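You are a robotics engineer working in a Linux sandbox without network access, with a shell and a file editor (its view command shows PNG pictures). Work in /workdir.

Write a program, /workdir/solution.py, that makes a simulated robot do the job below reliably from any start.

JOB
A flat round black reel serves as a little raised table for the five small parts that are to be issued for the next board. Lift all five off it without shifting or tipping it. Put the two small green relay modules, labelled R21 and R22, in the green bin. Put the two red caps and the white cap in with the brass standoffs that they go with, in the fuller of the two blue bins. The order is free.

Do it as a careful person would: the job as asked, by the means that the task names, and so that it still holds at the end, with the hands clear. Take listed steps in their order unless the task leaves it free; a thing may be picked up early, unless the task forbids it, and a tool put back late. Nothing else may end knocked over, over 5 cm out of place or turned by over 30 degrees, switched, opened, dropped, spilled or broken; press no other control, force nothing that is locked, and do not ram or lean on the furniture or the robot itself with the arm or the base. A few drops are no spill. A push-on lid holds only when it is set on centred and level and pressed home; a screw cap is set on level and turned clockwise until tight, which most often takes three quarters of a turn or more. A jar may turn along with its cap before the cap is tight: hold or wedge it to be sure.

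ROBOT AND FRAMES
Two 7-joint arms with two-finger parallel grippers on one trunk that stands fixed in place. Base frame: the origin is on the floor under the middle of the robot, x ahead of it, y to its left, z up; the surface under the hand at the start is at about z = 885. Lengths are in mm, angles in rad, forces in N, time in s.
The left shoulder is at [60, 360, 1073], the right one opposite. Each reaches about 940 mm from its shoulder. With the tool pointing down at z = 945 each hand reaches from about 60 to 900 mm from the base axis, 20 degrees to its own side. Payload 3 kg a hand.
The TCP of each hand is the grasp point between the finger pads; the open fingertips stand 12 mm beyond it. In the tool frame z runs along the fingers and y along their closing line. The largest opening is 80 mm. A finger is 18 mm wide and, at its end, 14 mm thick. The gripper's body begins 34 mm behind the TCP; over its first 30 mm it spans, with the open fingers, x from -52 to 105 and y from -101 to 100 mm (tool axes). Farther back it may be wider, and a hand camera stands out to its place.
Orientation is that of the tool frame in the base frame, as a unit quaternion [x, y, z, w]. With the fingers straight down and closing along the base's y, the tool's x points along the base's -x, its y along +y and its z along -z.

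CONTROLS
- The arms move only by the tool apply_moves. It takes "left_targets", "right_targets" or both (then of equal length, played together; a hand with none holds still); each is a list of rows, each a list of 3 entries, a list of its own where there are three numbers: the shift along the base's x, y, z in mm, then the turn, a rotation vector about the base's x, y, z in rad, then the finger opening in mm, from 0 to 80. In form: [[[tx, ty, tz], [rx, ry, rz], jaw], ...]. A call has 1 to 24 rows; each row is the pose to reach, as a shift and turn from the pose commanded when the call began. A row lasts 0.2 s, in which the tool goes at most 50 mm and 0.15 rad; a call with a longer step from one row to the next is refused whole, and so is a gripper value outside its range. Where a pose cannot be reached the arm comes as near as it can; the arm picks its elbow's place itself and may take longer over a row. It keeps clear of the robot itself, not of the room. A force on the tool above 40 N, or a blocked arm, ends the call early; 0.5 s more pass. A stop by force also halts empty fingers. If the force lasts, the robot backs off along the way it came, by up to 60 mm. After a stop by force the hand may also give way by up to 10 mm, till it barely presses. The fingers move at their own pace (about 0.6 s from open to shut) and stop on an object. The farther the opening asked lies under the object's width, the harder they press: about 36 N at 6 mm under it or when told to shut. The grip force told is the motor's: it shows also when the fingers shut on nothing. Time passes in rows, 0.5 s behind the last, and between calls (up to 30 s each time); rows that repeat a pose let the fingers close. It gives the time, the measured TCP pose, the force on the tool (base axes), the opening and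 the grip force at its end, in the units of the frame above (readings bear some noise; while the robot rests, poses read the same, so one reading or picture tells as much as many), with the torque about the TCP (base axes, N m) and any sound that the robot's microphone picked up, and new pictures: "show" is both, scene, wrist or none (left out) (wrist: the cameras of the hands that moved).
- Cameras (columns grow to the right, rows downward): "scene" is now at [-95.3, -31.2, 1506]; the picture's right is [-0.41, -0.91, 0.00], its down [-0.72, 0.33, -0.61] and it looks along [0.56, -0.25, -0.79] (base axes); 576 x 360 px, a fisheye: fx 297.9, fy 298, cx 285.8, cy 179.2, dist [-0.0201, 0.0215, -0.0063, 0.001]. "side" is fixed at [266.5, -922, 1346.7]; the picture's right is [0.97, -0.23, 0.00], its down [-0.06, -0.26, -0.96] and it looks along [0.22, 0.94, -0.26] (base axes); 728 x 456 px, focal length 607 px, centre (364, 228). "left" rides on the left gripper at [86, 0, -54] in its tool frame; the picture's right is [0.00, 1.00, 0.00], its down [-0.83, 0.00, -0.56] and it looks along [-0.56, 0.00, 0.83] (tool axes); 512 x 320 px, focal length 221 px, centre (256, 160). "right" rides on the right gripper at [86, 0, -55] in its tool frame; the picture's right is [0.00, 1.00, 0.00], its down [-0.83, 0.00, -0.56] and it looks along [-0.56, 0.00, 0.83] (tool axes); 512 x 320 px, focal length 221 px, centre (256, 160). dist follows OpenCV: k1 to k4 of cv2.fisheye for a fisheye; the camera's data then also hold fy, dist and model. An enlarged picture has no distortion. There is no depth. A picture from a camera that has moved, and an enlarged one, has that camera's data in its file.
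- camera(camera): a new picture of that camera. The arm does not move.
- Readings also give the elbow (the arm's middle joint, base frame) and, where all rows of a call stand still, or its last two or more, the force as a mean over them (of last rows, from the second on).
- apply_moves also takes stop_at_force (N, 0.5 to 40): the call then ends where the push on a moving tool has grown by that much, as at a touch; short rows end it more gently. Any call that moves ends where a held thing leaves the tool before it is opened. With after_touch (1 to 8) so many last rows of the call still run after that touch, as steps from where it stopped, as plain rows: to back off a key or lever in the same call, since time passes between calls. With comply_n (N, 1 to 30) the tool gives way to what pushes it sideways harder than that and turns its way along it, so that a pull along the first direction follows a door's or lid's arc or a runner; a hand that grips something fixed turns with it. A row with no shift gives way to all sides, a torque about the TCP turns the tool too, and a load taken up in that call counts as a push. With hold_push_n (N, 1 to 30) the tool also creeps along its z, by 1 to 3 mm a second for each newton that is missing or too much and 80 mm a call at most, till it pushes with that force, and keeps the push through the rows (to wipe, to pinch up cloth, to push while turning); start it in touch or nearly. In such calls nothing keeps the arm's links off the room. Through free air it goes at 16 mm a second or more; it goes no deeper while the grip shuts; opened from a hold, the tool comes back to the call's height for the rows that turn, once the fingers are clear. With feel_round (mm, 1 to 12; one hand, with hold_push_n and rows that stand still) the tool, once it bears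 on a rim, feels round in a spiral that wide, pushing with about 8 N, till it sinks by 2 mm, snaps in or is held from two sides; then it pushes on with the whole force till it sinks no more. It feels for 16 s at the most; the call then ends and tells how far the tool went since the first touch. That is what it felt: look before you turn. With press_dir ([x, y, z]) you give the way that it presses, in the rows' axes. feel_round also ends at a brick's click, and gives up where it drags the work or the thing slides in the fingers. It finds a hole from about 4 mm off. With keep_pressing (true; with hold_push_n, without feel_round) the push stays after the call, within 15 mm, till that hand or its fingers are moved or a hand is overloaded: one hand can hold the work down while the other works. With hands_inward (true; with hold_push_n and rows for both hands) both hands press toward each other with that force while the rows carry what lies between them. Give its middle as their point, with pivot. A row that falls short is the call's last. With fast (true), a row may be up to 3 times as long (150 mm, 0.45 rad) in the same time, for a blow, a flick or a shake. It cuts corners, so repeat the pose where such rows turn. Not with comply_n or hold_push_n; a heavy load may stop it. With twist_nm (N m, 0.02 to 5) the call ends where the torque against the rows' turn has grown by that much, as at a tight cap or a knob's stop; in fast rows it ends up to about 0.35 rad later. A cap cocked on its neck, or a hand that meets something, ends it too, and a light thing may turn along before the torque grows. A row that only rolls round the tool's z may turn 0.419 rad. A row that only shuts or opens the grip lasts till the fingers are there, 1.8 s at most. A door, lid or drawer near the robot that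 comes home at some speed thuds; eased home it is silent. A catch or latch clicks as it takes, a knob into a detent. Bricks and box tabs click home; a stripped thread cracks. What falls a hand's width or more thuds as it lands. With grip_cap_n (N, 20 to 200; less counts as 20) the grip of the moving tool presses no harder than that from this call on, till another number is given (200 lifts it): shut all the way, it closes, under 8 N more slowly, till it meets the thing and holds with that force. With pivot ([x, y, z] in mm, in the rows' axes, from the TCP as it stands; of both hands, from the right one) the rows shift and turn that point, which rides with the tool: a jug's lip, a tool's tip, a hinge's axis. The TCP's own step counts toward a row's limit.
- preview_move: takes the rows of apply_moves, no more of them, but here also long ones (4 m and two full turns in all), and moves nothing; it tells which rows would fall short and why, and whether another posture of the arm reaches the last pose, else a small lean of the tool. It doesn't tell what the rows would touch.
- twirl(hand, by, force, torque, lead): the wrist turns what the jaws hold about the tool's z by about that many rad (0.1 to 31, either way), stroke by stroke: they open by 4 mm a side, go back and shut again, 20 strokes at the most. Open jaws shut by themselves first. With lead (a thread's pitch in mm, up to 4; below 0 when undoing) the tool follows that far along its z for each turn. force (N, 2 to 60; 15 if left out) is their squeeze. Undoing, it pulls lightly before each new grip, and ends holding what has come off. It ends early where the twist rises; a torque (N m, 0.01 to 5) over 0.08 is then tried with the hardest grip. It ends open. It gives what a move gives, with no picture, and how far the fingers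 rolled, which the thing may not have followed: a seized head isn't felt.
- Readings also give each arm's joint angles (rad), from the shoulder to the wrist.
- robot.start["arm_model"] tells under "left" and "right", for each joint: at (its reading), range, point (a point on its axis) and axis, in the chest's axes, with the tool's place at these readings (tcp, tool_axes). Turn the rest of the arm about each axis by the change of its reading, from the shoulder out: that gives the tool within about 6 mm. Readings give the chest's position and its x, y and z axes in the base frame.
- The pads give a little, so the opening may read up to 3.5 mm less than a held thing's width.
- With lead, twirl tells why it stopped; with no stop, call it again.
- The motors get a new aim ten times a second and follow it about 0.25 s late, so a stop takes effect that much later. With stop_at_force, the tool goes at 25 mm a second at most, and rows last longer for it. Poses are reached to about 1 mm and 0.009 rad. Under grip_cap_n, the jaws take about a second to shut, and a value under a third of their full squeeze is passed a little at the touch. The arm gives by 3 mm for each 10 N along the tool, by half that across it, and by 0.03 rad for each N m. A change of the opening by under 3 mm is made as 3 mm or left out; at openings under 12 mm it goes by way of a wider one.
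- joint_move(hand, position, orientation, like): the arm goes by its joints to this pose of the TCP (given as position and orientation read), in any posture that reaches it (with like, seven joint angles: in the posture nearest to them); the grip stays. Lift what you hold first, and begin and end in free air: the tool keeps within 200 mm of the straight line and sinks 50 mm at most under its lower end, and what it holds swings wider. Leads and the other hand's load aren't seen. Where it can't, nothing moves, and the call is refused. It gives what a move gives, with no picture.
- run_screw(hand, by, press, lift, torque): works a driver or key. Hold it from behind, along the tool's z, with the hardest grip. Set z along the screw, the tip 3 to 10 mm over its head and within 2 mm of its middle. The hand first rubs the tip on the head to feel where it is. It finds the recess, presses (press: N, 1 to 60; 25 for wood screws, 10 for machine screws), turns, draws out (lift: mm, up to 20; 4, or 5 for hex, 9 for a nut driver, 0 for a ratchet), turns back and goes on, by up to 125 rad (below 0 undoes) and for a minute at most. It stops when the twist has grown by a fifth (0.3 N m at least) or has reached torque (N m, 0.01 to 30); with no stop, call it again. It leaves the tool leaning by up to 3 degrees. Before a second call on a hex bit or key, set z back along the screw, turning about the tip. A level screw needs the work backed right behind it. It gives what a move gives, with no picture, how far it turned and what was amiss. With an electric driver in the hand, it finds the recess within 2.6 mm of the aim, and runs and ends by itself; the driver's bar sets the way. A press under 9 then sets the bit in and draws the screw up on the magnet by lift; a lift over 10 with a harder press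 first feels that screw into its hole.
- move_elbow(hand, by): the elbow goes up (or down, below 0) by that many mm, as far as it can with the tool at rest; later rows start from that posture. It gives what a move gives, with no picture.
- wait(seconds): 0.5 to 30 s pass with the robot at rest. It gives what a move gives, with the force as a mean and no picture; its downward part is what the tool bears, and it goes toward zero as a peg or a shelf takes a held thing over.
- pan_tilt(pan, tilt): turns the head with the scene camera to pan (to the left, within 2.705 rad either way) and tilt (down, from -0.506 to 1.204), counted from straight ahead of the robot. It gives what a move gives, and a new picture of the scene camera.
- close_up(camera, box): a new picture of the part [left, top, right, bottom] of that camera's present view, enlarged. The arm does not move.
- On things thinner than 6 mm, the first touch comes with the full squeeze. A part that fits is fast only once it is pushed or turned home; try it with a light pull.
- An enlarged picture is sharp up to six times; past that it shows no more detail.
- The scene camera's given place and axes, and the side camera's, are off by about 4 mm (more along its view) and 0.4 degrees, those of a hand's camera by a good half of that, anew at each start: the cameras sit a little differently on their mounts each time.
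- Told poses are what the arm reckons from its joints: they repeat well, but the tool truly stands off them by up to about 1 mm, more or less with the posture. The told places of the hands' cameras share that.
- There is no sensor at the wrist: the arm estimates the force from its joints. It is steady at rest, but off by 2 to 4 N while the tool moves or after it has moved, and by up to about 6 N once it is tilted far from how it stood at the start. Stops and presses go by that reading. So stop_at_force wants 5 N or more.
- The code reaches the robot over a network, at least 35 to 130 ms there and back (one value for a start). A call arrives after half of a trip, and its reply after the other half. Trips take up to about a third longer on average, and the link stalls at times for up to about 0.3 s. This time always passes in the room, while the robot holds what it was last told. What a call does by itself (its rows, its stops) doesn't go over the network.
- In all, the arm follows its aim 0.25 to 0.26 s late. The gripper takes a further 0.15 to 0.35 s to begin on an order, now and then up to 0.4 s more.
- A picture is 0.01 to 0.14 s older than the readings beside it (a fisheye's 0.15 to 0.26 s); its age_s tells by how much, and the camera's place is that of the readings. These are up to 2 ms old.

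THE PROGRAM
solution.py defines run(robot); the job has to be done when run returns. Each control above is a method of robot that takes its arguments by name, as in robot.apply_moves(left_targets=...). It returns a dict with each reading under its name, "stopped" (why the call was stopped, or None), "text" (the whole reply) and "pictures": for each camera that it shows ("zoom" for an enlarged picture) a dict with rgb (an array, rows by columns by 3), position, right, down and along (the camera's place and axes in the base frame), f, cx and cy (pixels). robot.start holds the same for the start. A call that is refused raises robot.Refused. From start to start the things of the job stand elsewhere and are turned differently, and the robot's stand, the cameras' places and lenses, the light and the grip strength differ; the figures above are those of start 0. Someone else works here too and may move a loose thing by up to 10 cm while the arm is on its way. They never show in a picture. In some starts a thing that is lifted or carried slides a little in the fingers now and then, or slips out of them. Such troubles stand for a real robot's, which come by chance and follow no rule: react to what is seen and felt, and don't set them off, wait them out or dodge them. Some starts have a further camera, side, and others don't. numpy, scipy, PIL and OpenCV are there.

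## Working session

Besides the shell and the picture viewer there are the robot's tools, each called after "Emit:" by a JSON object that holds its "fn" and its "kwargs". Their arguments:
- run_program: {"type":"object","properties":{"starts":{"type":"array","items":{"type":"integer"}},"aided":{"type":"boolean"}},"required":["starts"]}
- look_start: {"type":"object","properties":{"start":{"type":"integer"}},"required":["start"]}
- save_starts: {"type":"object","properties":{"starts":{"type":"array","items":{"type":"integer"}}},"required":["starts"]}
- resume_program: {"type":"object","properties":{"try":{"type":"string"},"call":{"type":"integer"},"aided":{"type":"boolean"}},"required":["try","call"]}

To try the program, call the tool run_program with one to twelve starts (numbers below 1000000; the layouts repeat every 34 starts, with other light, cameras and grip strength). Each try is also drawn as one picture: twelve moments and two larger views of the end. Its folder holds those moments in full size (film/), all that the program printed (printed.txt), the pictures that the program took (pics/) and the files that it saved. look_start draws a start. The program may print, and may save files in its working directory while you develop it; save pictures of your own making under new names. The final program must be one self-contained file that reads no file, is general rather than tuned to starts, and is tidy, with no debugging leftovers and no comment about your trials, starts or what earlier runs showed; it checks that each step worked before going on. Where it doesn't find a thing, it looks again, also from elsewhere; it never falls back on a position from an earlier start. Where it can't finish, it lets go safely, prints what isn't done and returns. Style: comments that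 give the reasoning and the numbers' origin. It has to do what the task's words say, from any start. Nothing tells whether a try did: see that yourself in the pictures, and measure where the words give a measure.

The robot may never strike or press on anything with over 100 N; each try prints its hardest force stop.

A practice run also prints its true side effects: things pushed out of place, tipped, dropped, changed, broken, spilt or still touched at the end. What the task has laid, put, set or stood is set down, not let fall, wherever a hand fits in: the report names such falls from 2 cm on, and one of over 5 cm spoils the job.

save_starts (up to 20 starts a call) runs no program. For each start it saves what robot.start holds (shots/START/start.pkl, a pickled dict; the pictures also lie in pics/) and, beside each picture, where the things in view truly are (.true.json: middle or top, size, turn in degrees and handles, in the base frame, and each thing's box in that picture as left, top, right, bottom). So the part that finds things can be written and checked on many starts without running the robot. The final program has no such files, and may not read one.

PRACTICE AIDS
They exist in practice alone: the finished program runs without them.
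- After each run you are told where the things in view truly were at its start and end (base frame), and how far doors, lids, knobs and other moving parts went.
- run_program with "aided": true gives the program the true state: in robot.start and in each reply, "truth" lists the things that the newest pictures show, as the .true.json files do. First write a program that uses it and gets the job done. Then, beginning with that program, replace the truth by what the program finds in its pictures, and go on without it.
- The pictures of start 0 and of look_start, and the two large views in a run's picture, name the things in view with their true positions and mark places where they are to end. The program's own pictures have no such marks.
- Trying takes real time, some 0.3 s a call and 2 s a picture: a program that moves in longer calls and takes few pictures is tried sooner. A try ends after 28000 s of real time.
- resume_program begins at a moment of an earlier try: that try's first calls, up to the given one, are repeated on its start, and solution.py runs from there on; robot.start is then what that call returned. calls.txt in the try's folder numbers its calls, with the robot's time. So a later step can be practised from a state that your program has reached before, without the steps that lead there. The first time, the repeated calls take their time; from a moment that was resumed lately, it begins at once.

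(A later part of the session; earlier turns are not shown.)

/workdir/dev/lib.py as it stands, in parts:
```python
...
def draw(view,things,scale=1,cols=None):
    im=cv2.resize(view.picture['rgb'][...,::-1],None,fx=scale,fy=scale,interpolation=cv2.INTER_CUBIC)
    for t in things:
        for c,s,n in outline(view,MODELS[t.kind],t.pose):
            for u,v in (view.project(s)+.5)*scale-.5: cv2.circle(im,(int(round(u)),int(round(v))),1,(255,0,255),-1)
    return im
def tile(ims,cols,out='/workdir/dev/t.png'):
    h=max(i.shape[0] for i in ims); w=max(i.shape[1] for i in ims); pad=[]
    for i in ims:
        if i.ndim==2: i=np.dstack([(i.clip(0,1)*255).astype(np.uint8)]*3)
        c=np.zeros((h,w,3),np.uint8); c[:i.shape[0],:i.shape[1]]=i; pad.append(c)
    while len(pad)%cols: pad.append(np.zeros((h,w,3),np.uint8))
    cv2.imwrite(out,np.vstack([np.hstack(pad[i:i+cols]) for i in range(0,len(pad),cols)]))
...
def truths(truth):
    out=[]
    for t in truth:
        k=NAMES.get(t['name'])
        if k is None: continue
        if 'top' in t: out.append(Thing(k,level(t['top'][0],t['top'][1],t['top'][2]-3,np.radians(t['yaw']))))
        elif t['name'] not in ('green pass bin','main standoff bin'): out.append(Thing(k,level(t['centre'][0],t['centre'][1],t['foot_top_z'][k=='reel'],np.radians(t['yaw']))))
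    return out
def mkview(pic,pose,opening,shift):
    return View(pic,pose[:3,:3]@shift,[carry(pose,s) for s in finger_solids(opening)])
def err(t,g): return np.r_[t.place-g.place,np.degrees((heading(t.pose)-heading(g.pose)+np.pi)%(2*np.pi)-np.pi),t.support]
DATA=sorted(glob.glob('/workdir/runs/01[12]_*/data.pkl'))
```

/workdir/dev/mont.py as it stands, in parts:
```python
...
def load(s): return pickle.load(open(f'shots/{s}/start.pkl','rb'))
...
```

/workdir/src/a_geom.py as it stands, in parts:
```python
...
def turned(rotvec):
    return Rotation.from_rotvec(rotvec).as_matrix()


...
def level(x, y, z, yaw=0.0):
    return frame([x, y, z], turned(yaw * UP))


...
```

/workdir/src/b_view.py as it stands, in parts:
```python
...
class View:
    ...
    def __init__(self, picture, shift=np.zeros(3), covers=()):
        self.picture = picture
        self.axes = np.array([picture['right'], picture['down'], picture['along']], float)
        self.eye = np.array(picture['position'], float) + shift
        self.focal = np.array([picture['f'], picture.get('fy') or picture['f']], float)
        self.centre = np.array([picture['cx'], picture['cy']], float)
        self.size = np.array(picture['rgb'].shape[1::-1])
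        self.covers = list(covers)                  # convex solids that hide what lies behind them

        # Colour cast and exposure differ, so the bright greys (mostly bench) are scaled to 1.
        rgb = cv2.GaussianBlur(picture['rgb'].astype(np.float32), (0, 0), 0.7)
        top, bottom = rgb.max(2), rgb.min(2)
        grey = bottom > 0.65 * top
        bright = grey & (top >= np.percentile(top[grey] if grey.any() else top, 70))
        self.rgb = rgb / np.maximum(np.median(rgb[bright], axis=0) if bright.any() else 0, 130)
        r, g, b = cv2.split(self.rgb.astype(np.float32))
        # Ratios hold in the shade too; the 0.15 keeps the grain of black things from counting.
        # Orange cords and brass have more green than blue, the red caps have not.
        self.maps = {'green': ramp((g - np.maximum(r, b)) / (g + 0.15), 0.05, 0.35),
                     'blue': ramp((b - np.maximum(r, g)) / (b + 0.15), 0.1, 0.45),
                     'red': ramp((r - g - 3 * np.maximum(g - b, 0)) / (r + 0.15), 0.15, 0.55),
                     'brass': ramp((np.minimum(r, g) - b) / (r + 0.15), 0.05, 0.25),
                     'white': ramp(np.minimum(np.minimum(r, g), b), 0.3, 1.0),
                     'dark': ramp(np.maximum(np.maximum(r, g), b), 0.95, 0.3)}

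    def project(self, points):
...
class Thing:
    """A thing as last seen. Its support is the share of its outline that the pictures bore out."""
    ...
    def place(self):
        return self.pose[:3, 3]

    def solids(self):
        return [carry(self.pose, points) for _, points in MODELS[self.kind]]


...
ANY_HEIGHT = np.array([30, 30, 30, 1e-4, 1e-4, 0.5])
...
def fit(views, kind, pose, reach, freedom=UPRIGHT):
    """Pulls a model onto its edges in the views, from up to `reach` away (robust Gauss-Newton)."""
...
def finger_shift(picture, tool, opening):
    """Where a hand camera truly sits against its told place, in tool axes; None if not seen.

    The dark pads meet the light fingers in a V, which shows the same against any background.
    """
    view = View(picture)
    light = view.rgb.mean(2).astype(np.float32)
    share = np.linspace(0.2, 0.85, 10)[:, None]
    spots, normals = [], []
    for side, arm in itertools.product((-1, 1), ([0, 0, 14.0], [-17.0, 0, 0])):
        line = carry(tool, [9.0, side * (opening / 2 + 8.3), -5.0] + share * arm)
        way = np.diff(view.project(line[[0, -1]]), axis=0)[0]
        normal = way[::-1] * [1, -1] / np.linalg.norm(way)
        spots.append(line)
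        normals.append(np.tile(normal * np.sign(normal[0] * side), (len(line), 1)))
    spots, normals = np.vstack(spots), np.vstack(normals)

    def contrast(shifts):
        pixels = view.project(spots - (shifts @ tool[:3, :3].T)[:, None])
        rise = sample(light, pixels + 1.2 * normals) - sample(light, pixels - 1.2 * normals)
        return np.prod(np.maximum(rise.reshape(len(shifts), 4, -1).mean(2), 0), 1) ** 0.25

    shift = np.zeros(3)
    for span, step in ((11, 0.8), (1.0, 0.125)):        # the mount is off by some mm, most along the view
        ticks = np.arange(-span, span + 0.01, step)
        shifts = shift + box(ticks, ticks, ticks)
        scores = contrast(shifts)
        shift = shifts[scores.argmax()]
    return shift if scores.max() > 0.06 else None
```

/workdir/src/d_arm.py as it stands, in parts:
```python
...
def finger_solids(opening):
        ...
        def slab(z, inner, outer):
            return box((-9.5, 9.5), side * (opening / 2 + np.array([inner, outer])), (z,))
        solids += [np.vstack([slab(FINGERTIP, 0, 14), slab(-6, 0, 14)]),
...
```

View /workdir/dev/t.png

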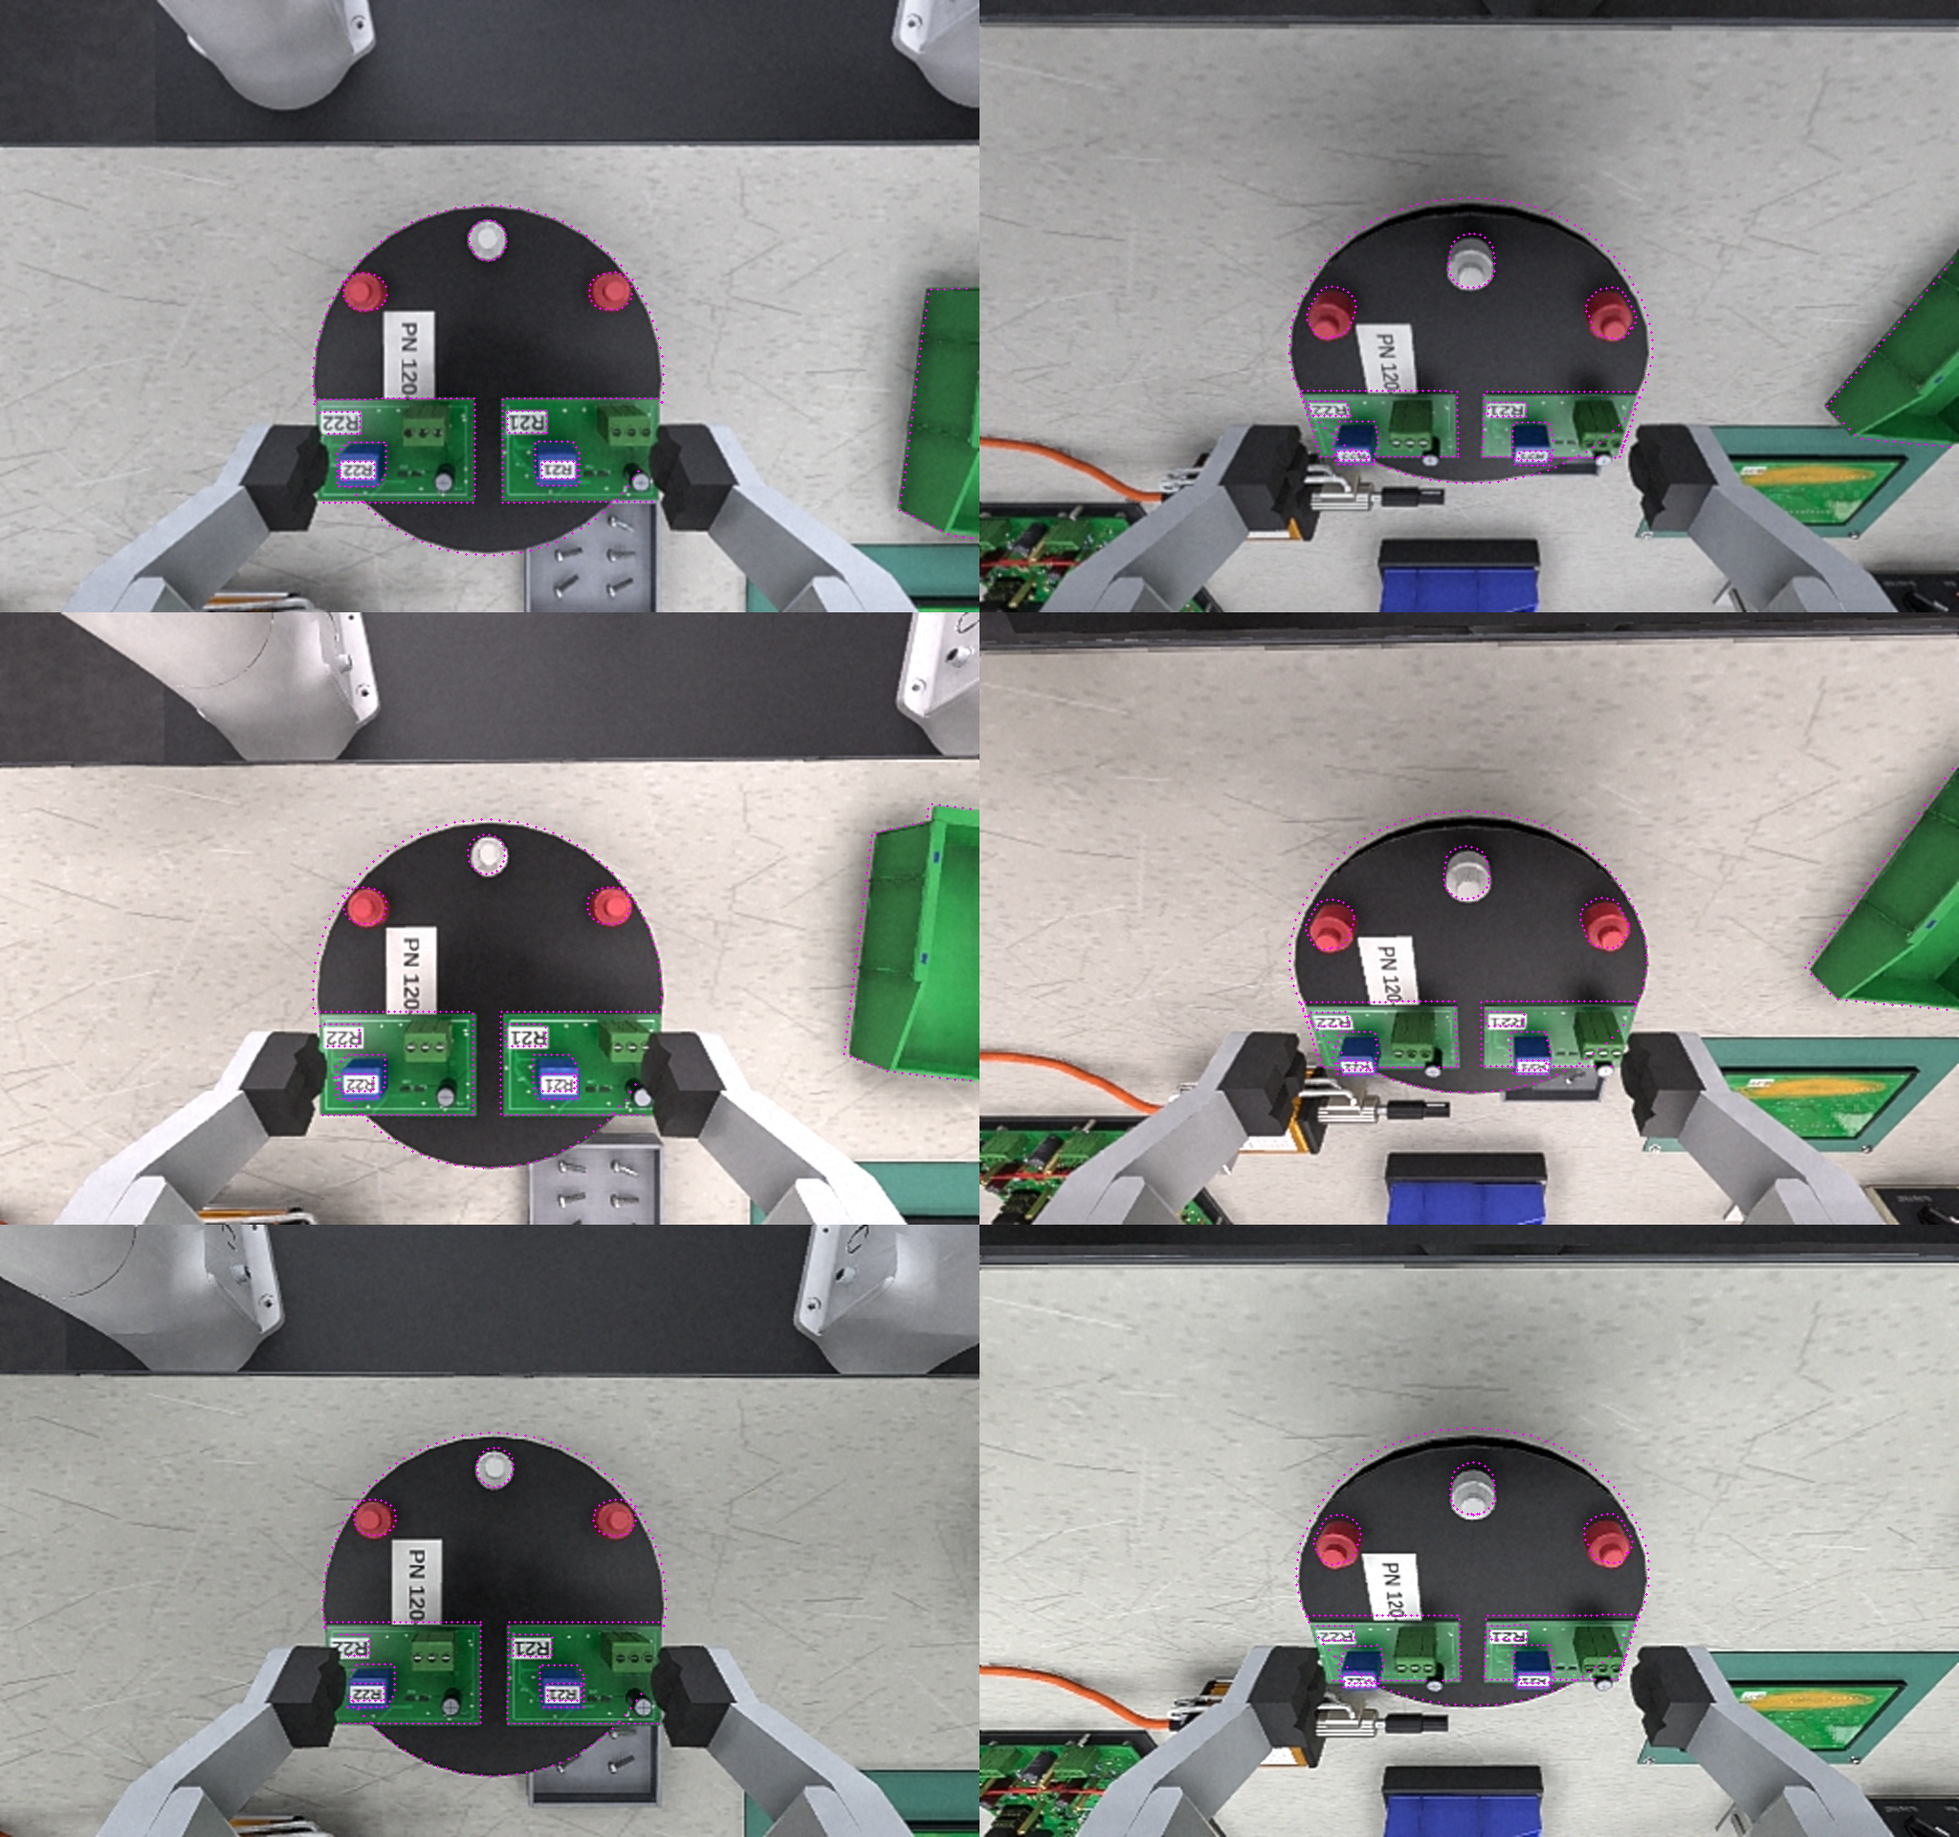

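```bash
cd /workdir; sed -i "s/self.centre = np.array(\[picture\['cx'\], picture\['cy'\]\], float)/self.centre = np.array([picture['cx'], picture['cy']]) - 0.5     # told from the first pixel's corner/" src/b_view.py; cd dev; cat > t3.py <<'E'
from lib import *
R=[]
for f in DATA:
    d=pickle.load(open(f,'rb')); T=truths(d['scene']['truth'])
    sh=np.mean([finger_shift(p,pose,o) for tag,side,pose,o,p,tr in d['views'][:-1]],0)
    A=[];b=[]
    for tag,side,pose,o,p,tr in d['views']:
        if tag!='reel': continue
        v=mkview(p,pose,o,sh)
        for g in T:
            if g.kind not in('red cap','module','white cap'): continue
            t=fit([v],g.kind,g.pose,5); c=np.array([0,0,8.])
            e=v.project(t.place+c)-v.project(g.place+c); P=g.place+c
            J=np.array([v.project(P-pose[:3,k])-v.project(P) for k in range(3)]+[v.project(v.eye+turned(-1e-3*a)@(P-v.eye))-v.project(P) for a in v.axes]).T
            A.append(J);b.append(e)
    A=np.vstack(A);b=np.concatenate(b)
    x=np.linalg.lstsq(A,b,rcond=None)[0]; x3=np.linalg.lstsq(A[:,:3],b,rcond=None)[0]
    print('shift',sh,'extra mm, mrad',x,'rms',(b-A@x).std().round(2),'| only mm',x3,(b-A[:,:3]@x3).std().round(2)); R.append(np.r_[x,x3])
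print(np.mean(R,0),np.std(R,0))
E
python3 t3.py
```

```text
shift [-2.82  0.11  1.81] extra mm, mrad [ 2.33  0.17  0.1  -6.49 -0.06  2.46] rms 0.66 | only mm [ 1.47  0.07 -1.05] 0.68
shift [-2.05  1.52 -0.59] extra mm, mrad [ 0.83  0.13 -1.06  8.1  -5.08  0.66] rms 0.57 | only mm [ 1.9  -0.99  0.37] 0.59
shift [ 0.71 -2.34 -2.17] extra mm, mrad [ 2.47 -1.45  0.17 -3.64  7.43 -0.79] rms 0.53 | only mm [ 2.01  0.21 -0.53] 0.55
shift [-4.22  0.35  3.36] extra mm, mrad [ 1.66  0.46 -0.57  0.58 -0.87  3.07] rms 0.43 | only mm [ 1.73  0.17 -0.47] 0.46
shift [-2.7  -0.17  3.24] extra mm, mrad [ 1.86 -0.39 -0.42  1.38  2.5   3.  ] rms 0.41 | only mm [ 2.04  0.04 -0.19] 0.44
shift [ 0.18 -0.02 -0.64] extra mm, mrad [  3.89   1.4    1.53 -13.68  -7.84   1.35] rms 0.96 | only mm [ 2.05 -0.37 -0.9 ] 0.99
[ 2.17  0.05 -0.04 -2.29 -0.65  1.62  1.87 -0.15 -0.46] [0.93 0.86 0.82 6.82 4.95 1.39 0.21 0.42 0.47]
```

```bash
cd /workdir; sed -i 's/\[9.0, side \* (opening \/ 2 + 8.3), -5.0\]/[10.9, side * (opening \/ 2 + 8.3), -5.45]/' src/b_view.py; sed -i 's/box((-9.5, 9.5), side/box((-10, 10), side/' src/d_arm.py; cd dev; cat > t4.py <<'E'
from lib import *
ims=[]
for f in DATA:
    d=pickle.load(open(f,'rb')); T=truths(d['scene']['truth'])
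    sh=np.mean([finger_shift(p,pose,o) for tag,side,pose,o,p,tr in d['views'][:3]],0)
    VV={k:[mkview(p,pose,o,sh) for tag,side,pose,o,p,tr in d['views'] if tag==k] for k in ('reel','green','blue')}
    reel=[t for t in T if t.kind=='reel'][0]
    print(f[-22:])
    print('  reel',err(fit(VV['reel'][:2],'reel',reel.pose,8,ANY_HEIGHT),reel),'parts z',np.array([err(fit(VV['reel'][:2],t.kind,t.pose,8,ANY_HEIGHT),t)[2] for t in T if t.kind[-3:] in('cap','ule')]))
    g=[t for t in T if t.kind=='green bin'][0]
    for v in VV['green']: v.covers+=reel.solids()
    if VV['green']:
        t=fit(VV['green'],'green bin',g.pose,10,ANY_HEIGHT); w=fit(VV['green'],'green bin',g.pose@level(0,0,0,np.pi),10,ANY_HEIGHT)
        print('  green',(np.linalg.inv(g.pose)@t.pose)[:3,3],err(t,g)[3:],'flipped',round(w.support,2),'single',[round(fit([v],'green bin',g.pose,10).support,2) for v in VV['green']])
        gi=draw(VV['green'][0],[t],1.25)
    B=[]
    for dx in (0,-120):
        g=Thing('blue bin',level(reel.place[0]+491+dx,reel.place[1]-14,913,-np.pi/2))
        t=fit(VV['blue'][:2],'blue bin',g.pose,10,ANY_HEIGHT); w=fit(VV['blue'][:2],'blue bin',g.pose@level(0,0,0,np.pi),10,ANY_HEIGHT); B.append(t)
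        print('  blue',(np.linalg.inv(g.pose)@t.pose)[:3,3],err(t,g)[3:],'flipped',round(w.support,2),'single',[round(fit([v],'blue bin',g.pose,10).support,2) for v in VV['blue']])
    ims+=[gi,draw(VV['blue'][0],B,1.25),draw(VV['blue'][1],B,1.25)]
tile(ims[3:15],3)
E
python3 t4.py
```

```text
s/011_start10/data.pkl
  reel [-0.51 -0.22 -0.65  0.56  0.85] parts z [0.86 0.61 1.42 1.36 1.72]
  green [ 0.04 -0.92 -2.08] [0.28 0.96] flipped 0.46 single [np.float64(0.88), np.float64(0.94)]
  blue [-1.1   0.27  4.29] [0.67 0.68] flipped 0.45 single [np.float64(0.66), np.float64(0.66), np.float64(0.72)]
  blue [-4.72  2.05  0.34] [-0.56  0.82] flipped 0.68 single [np.float64(0.69), np.float64(0.97), np.float64(0.4)]
s/012_start39/data.pkl
  reel [ 0.36  1.59 -0.51  0.42  0.88] parts z [1.69 0.43 0.8  0.43 0.95]
  green [ 1.22 -0.68  1.05] [0.19 0.77] flipped 0.52 single [np.float64(0.91), np.float64(0.9)]
  blue [-0.87 -0.78  2.6 ] [0.6  0.59] flipped 0.4 single [np.float64(0.69), np.float64(0.66), np.float64(0.62)]
  blue [-3.92  1.28  0.88] [-0.35  0.84] flipped 0.7 single [np.float64(0.55), np.float64(0.97), np.float64(0.32)]
s/012_start41/data.pkl
  reel [ 0.58 -0.27 -0.02 -0.35  0.9 ] parts z [1.52 1.67 1.58 1.36 1.82]
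  green [ 0.65  0.53 -2.88] [-0.19  0.93] flipped 0.62 single [np.float64(0.78)]
  blue [-0.71 -0.73  3.  ] [0.49 0.78] flipped 0.46 single [np.float64(0.82), np.float64(0.67), np.float64(0.64)]
  blue [-5.06  1.65  1.13] [-0.39  0.82] flipped 0.73 single [np.float64(0.82), np.float64(0.99), np.float64(0.32)]
s/012_start48/data.pkl
  reel [ 0.11 -0.55 -0.57  0.81  0.86] parts z [0.84 0.45 0.49 0.27 0.95]
  green [ 0.26  0.06 -1.48] [0.63 0.95] flipped 0.35 single [np.float64(0.79), np.float64(0.79)]
  blue [-1.01 -0.73  2.18] [0.66 0.74] flipped 0.41 single [np.float64(0.85), np.float64(0.66), np.float64(0.6)]
  blue [-4.63  1.5   0.86] [-0.19  0.84] flipped 0.72 single [np.float64(0.76), np.float64(0.99), np.float64(0.31)]
s/012_start53/data.pkl
  reel [ 0.57  0.26 -0.03 -0.14  0.82] parts z [1.43 1.38 1.   0.75 1.26]
  green [ 0.23 -0.15 -0.92] [0.35 0.94] flipped 0.44 single [np.float64(0.95), np.float64(0.88)]
  blue [-0.82 -0.75  2.37] [0.89 0.72] flipped 0.42 single [np.float64(0.73), np.float64(0.65), np.float64(0.63)]
  blue [-4.1   1.37  1.  ] [-0.2   0.86] flipped 0.64 single [np.float64(0.71), np.float64(0.99), np.float64(0.31)]
s/012_start57/data.pkl
  reel [ 0.45  0.28 -0.41  1.52  0.9 ] parts z [0.4  1.22 1.72 1.69 1.81]
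  green [-0.62 -0.26  0.71] [0.34 0.89] flipped 0.49 single [np.float64(0.9)]
  blue [0.07 1.59 4.59] [0.32 0.65] flipped 0.41 single [np.float64(0.65), np.float64(0.64), np.float64(0.72)]
  blue [-3.7   3.93  0.35] [-0.51  0.87] flipped 0.63 single [np.float64(0.72), np.float64(0.98), np.float64(0.26)]
```

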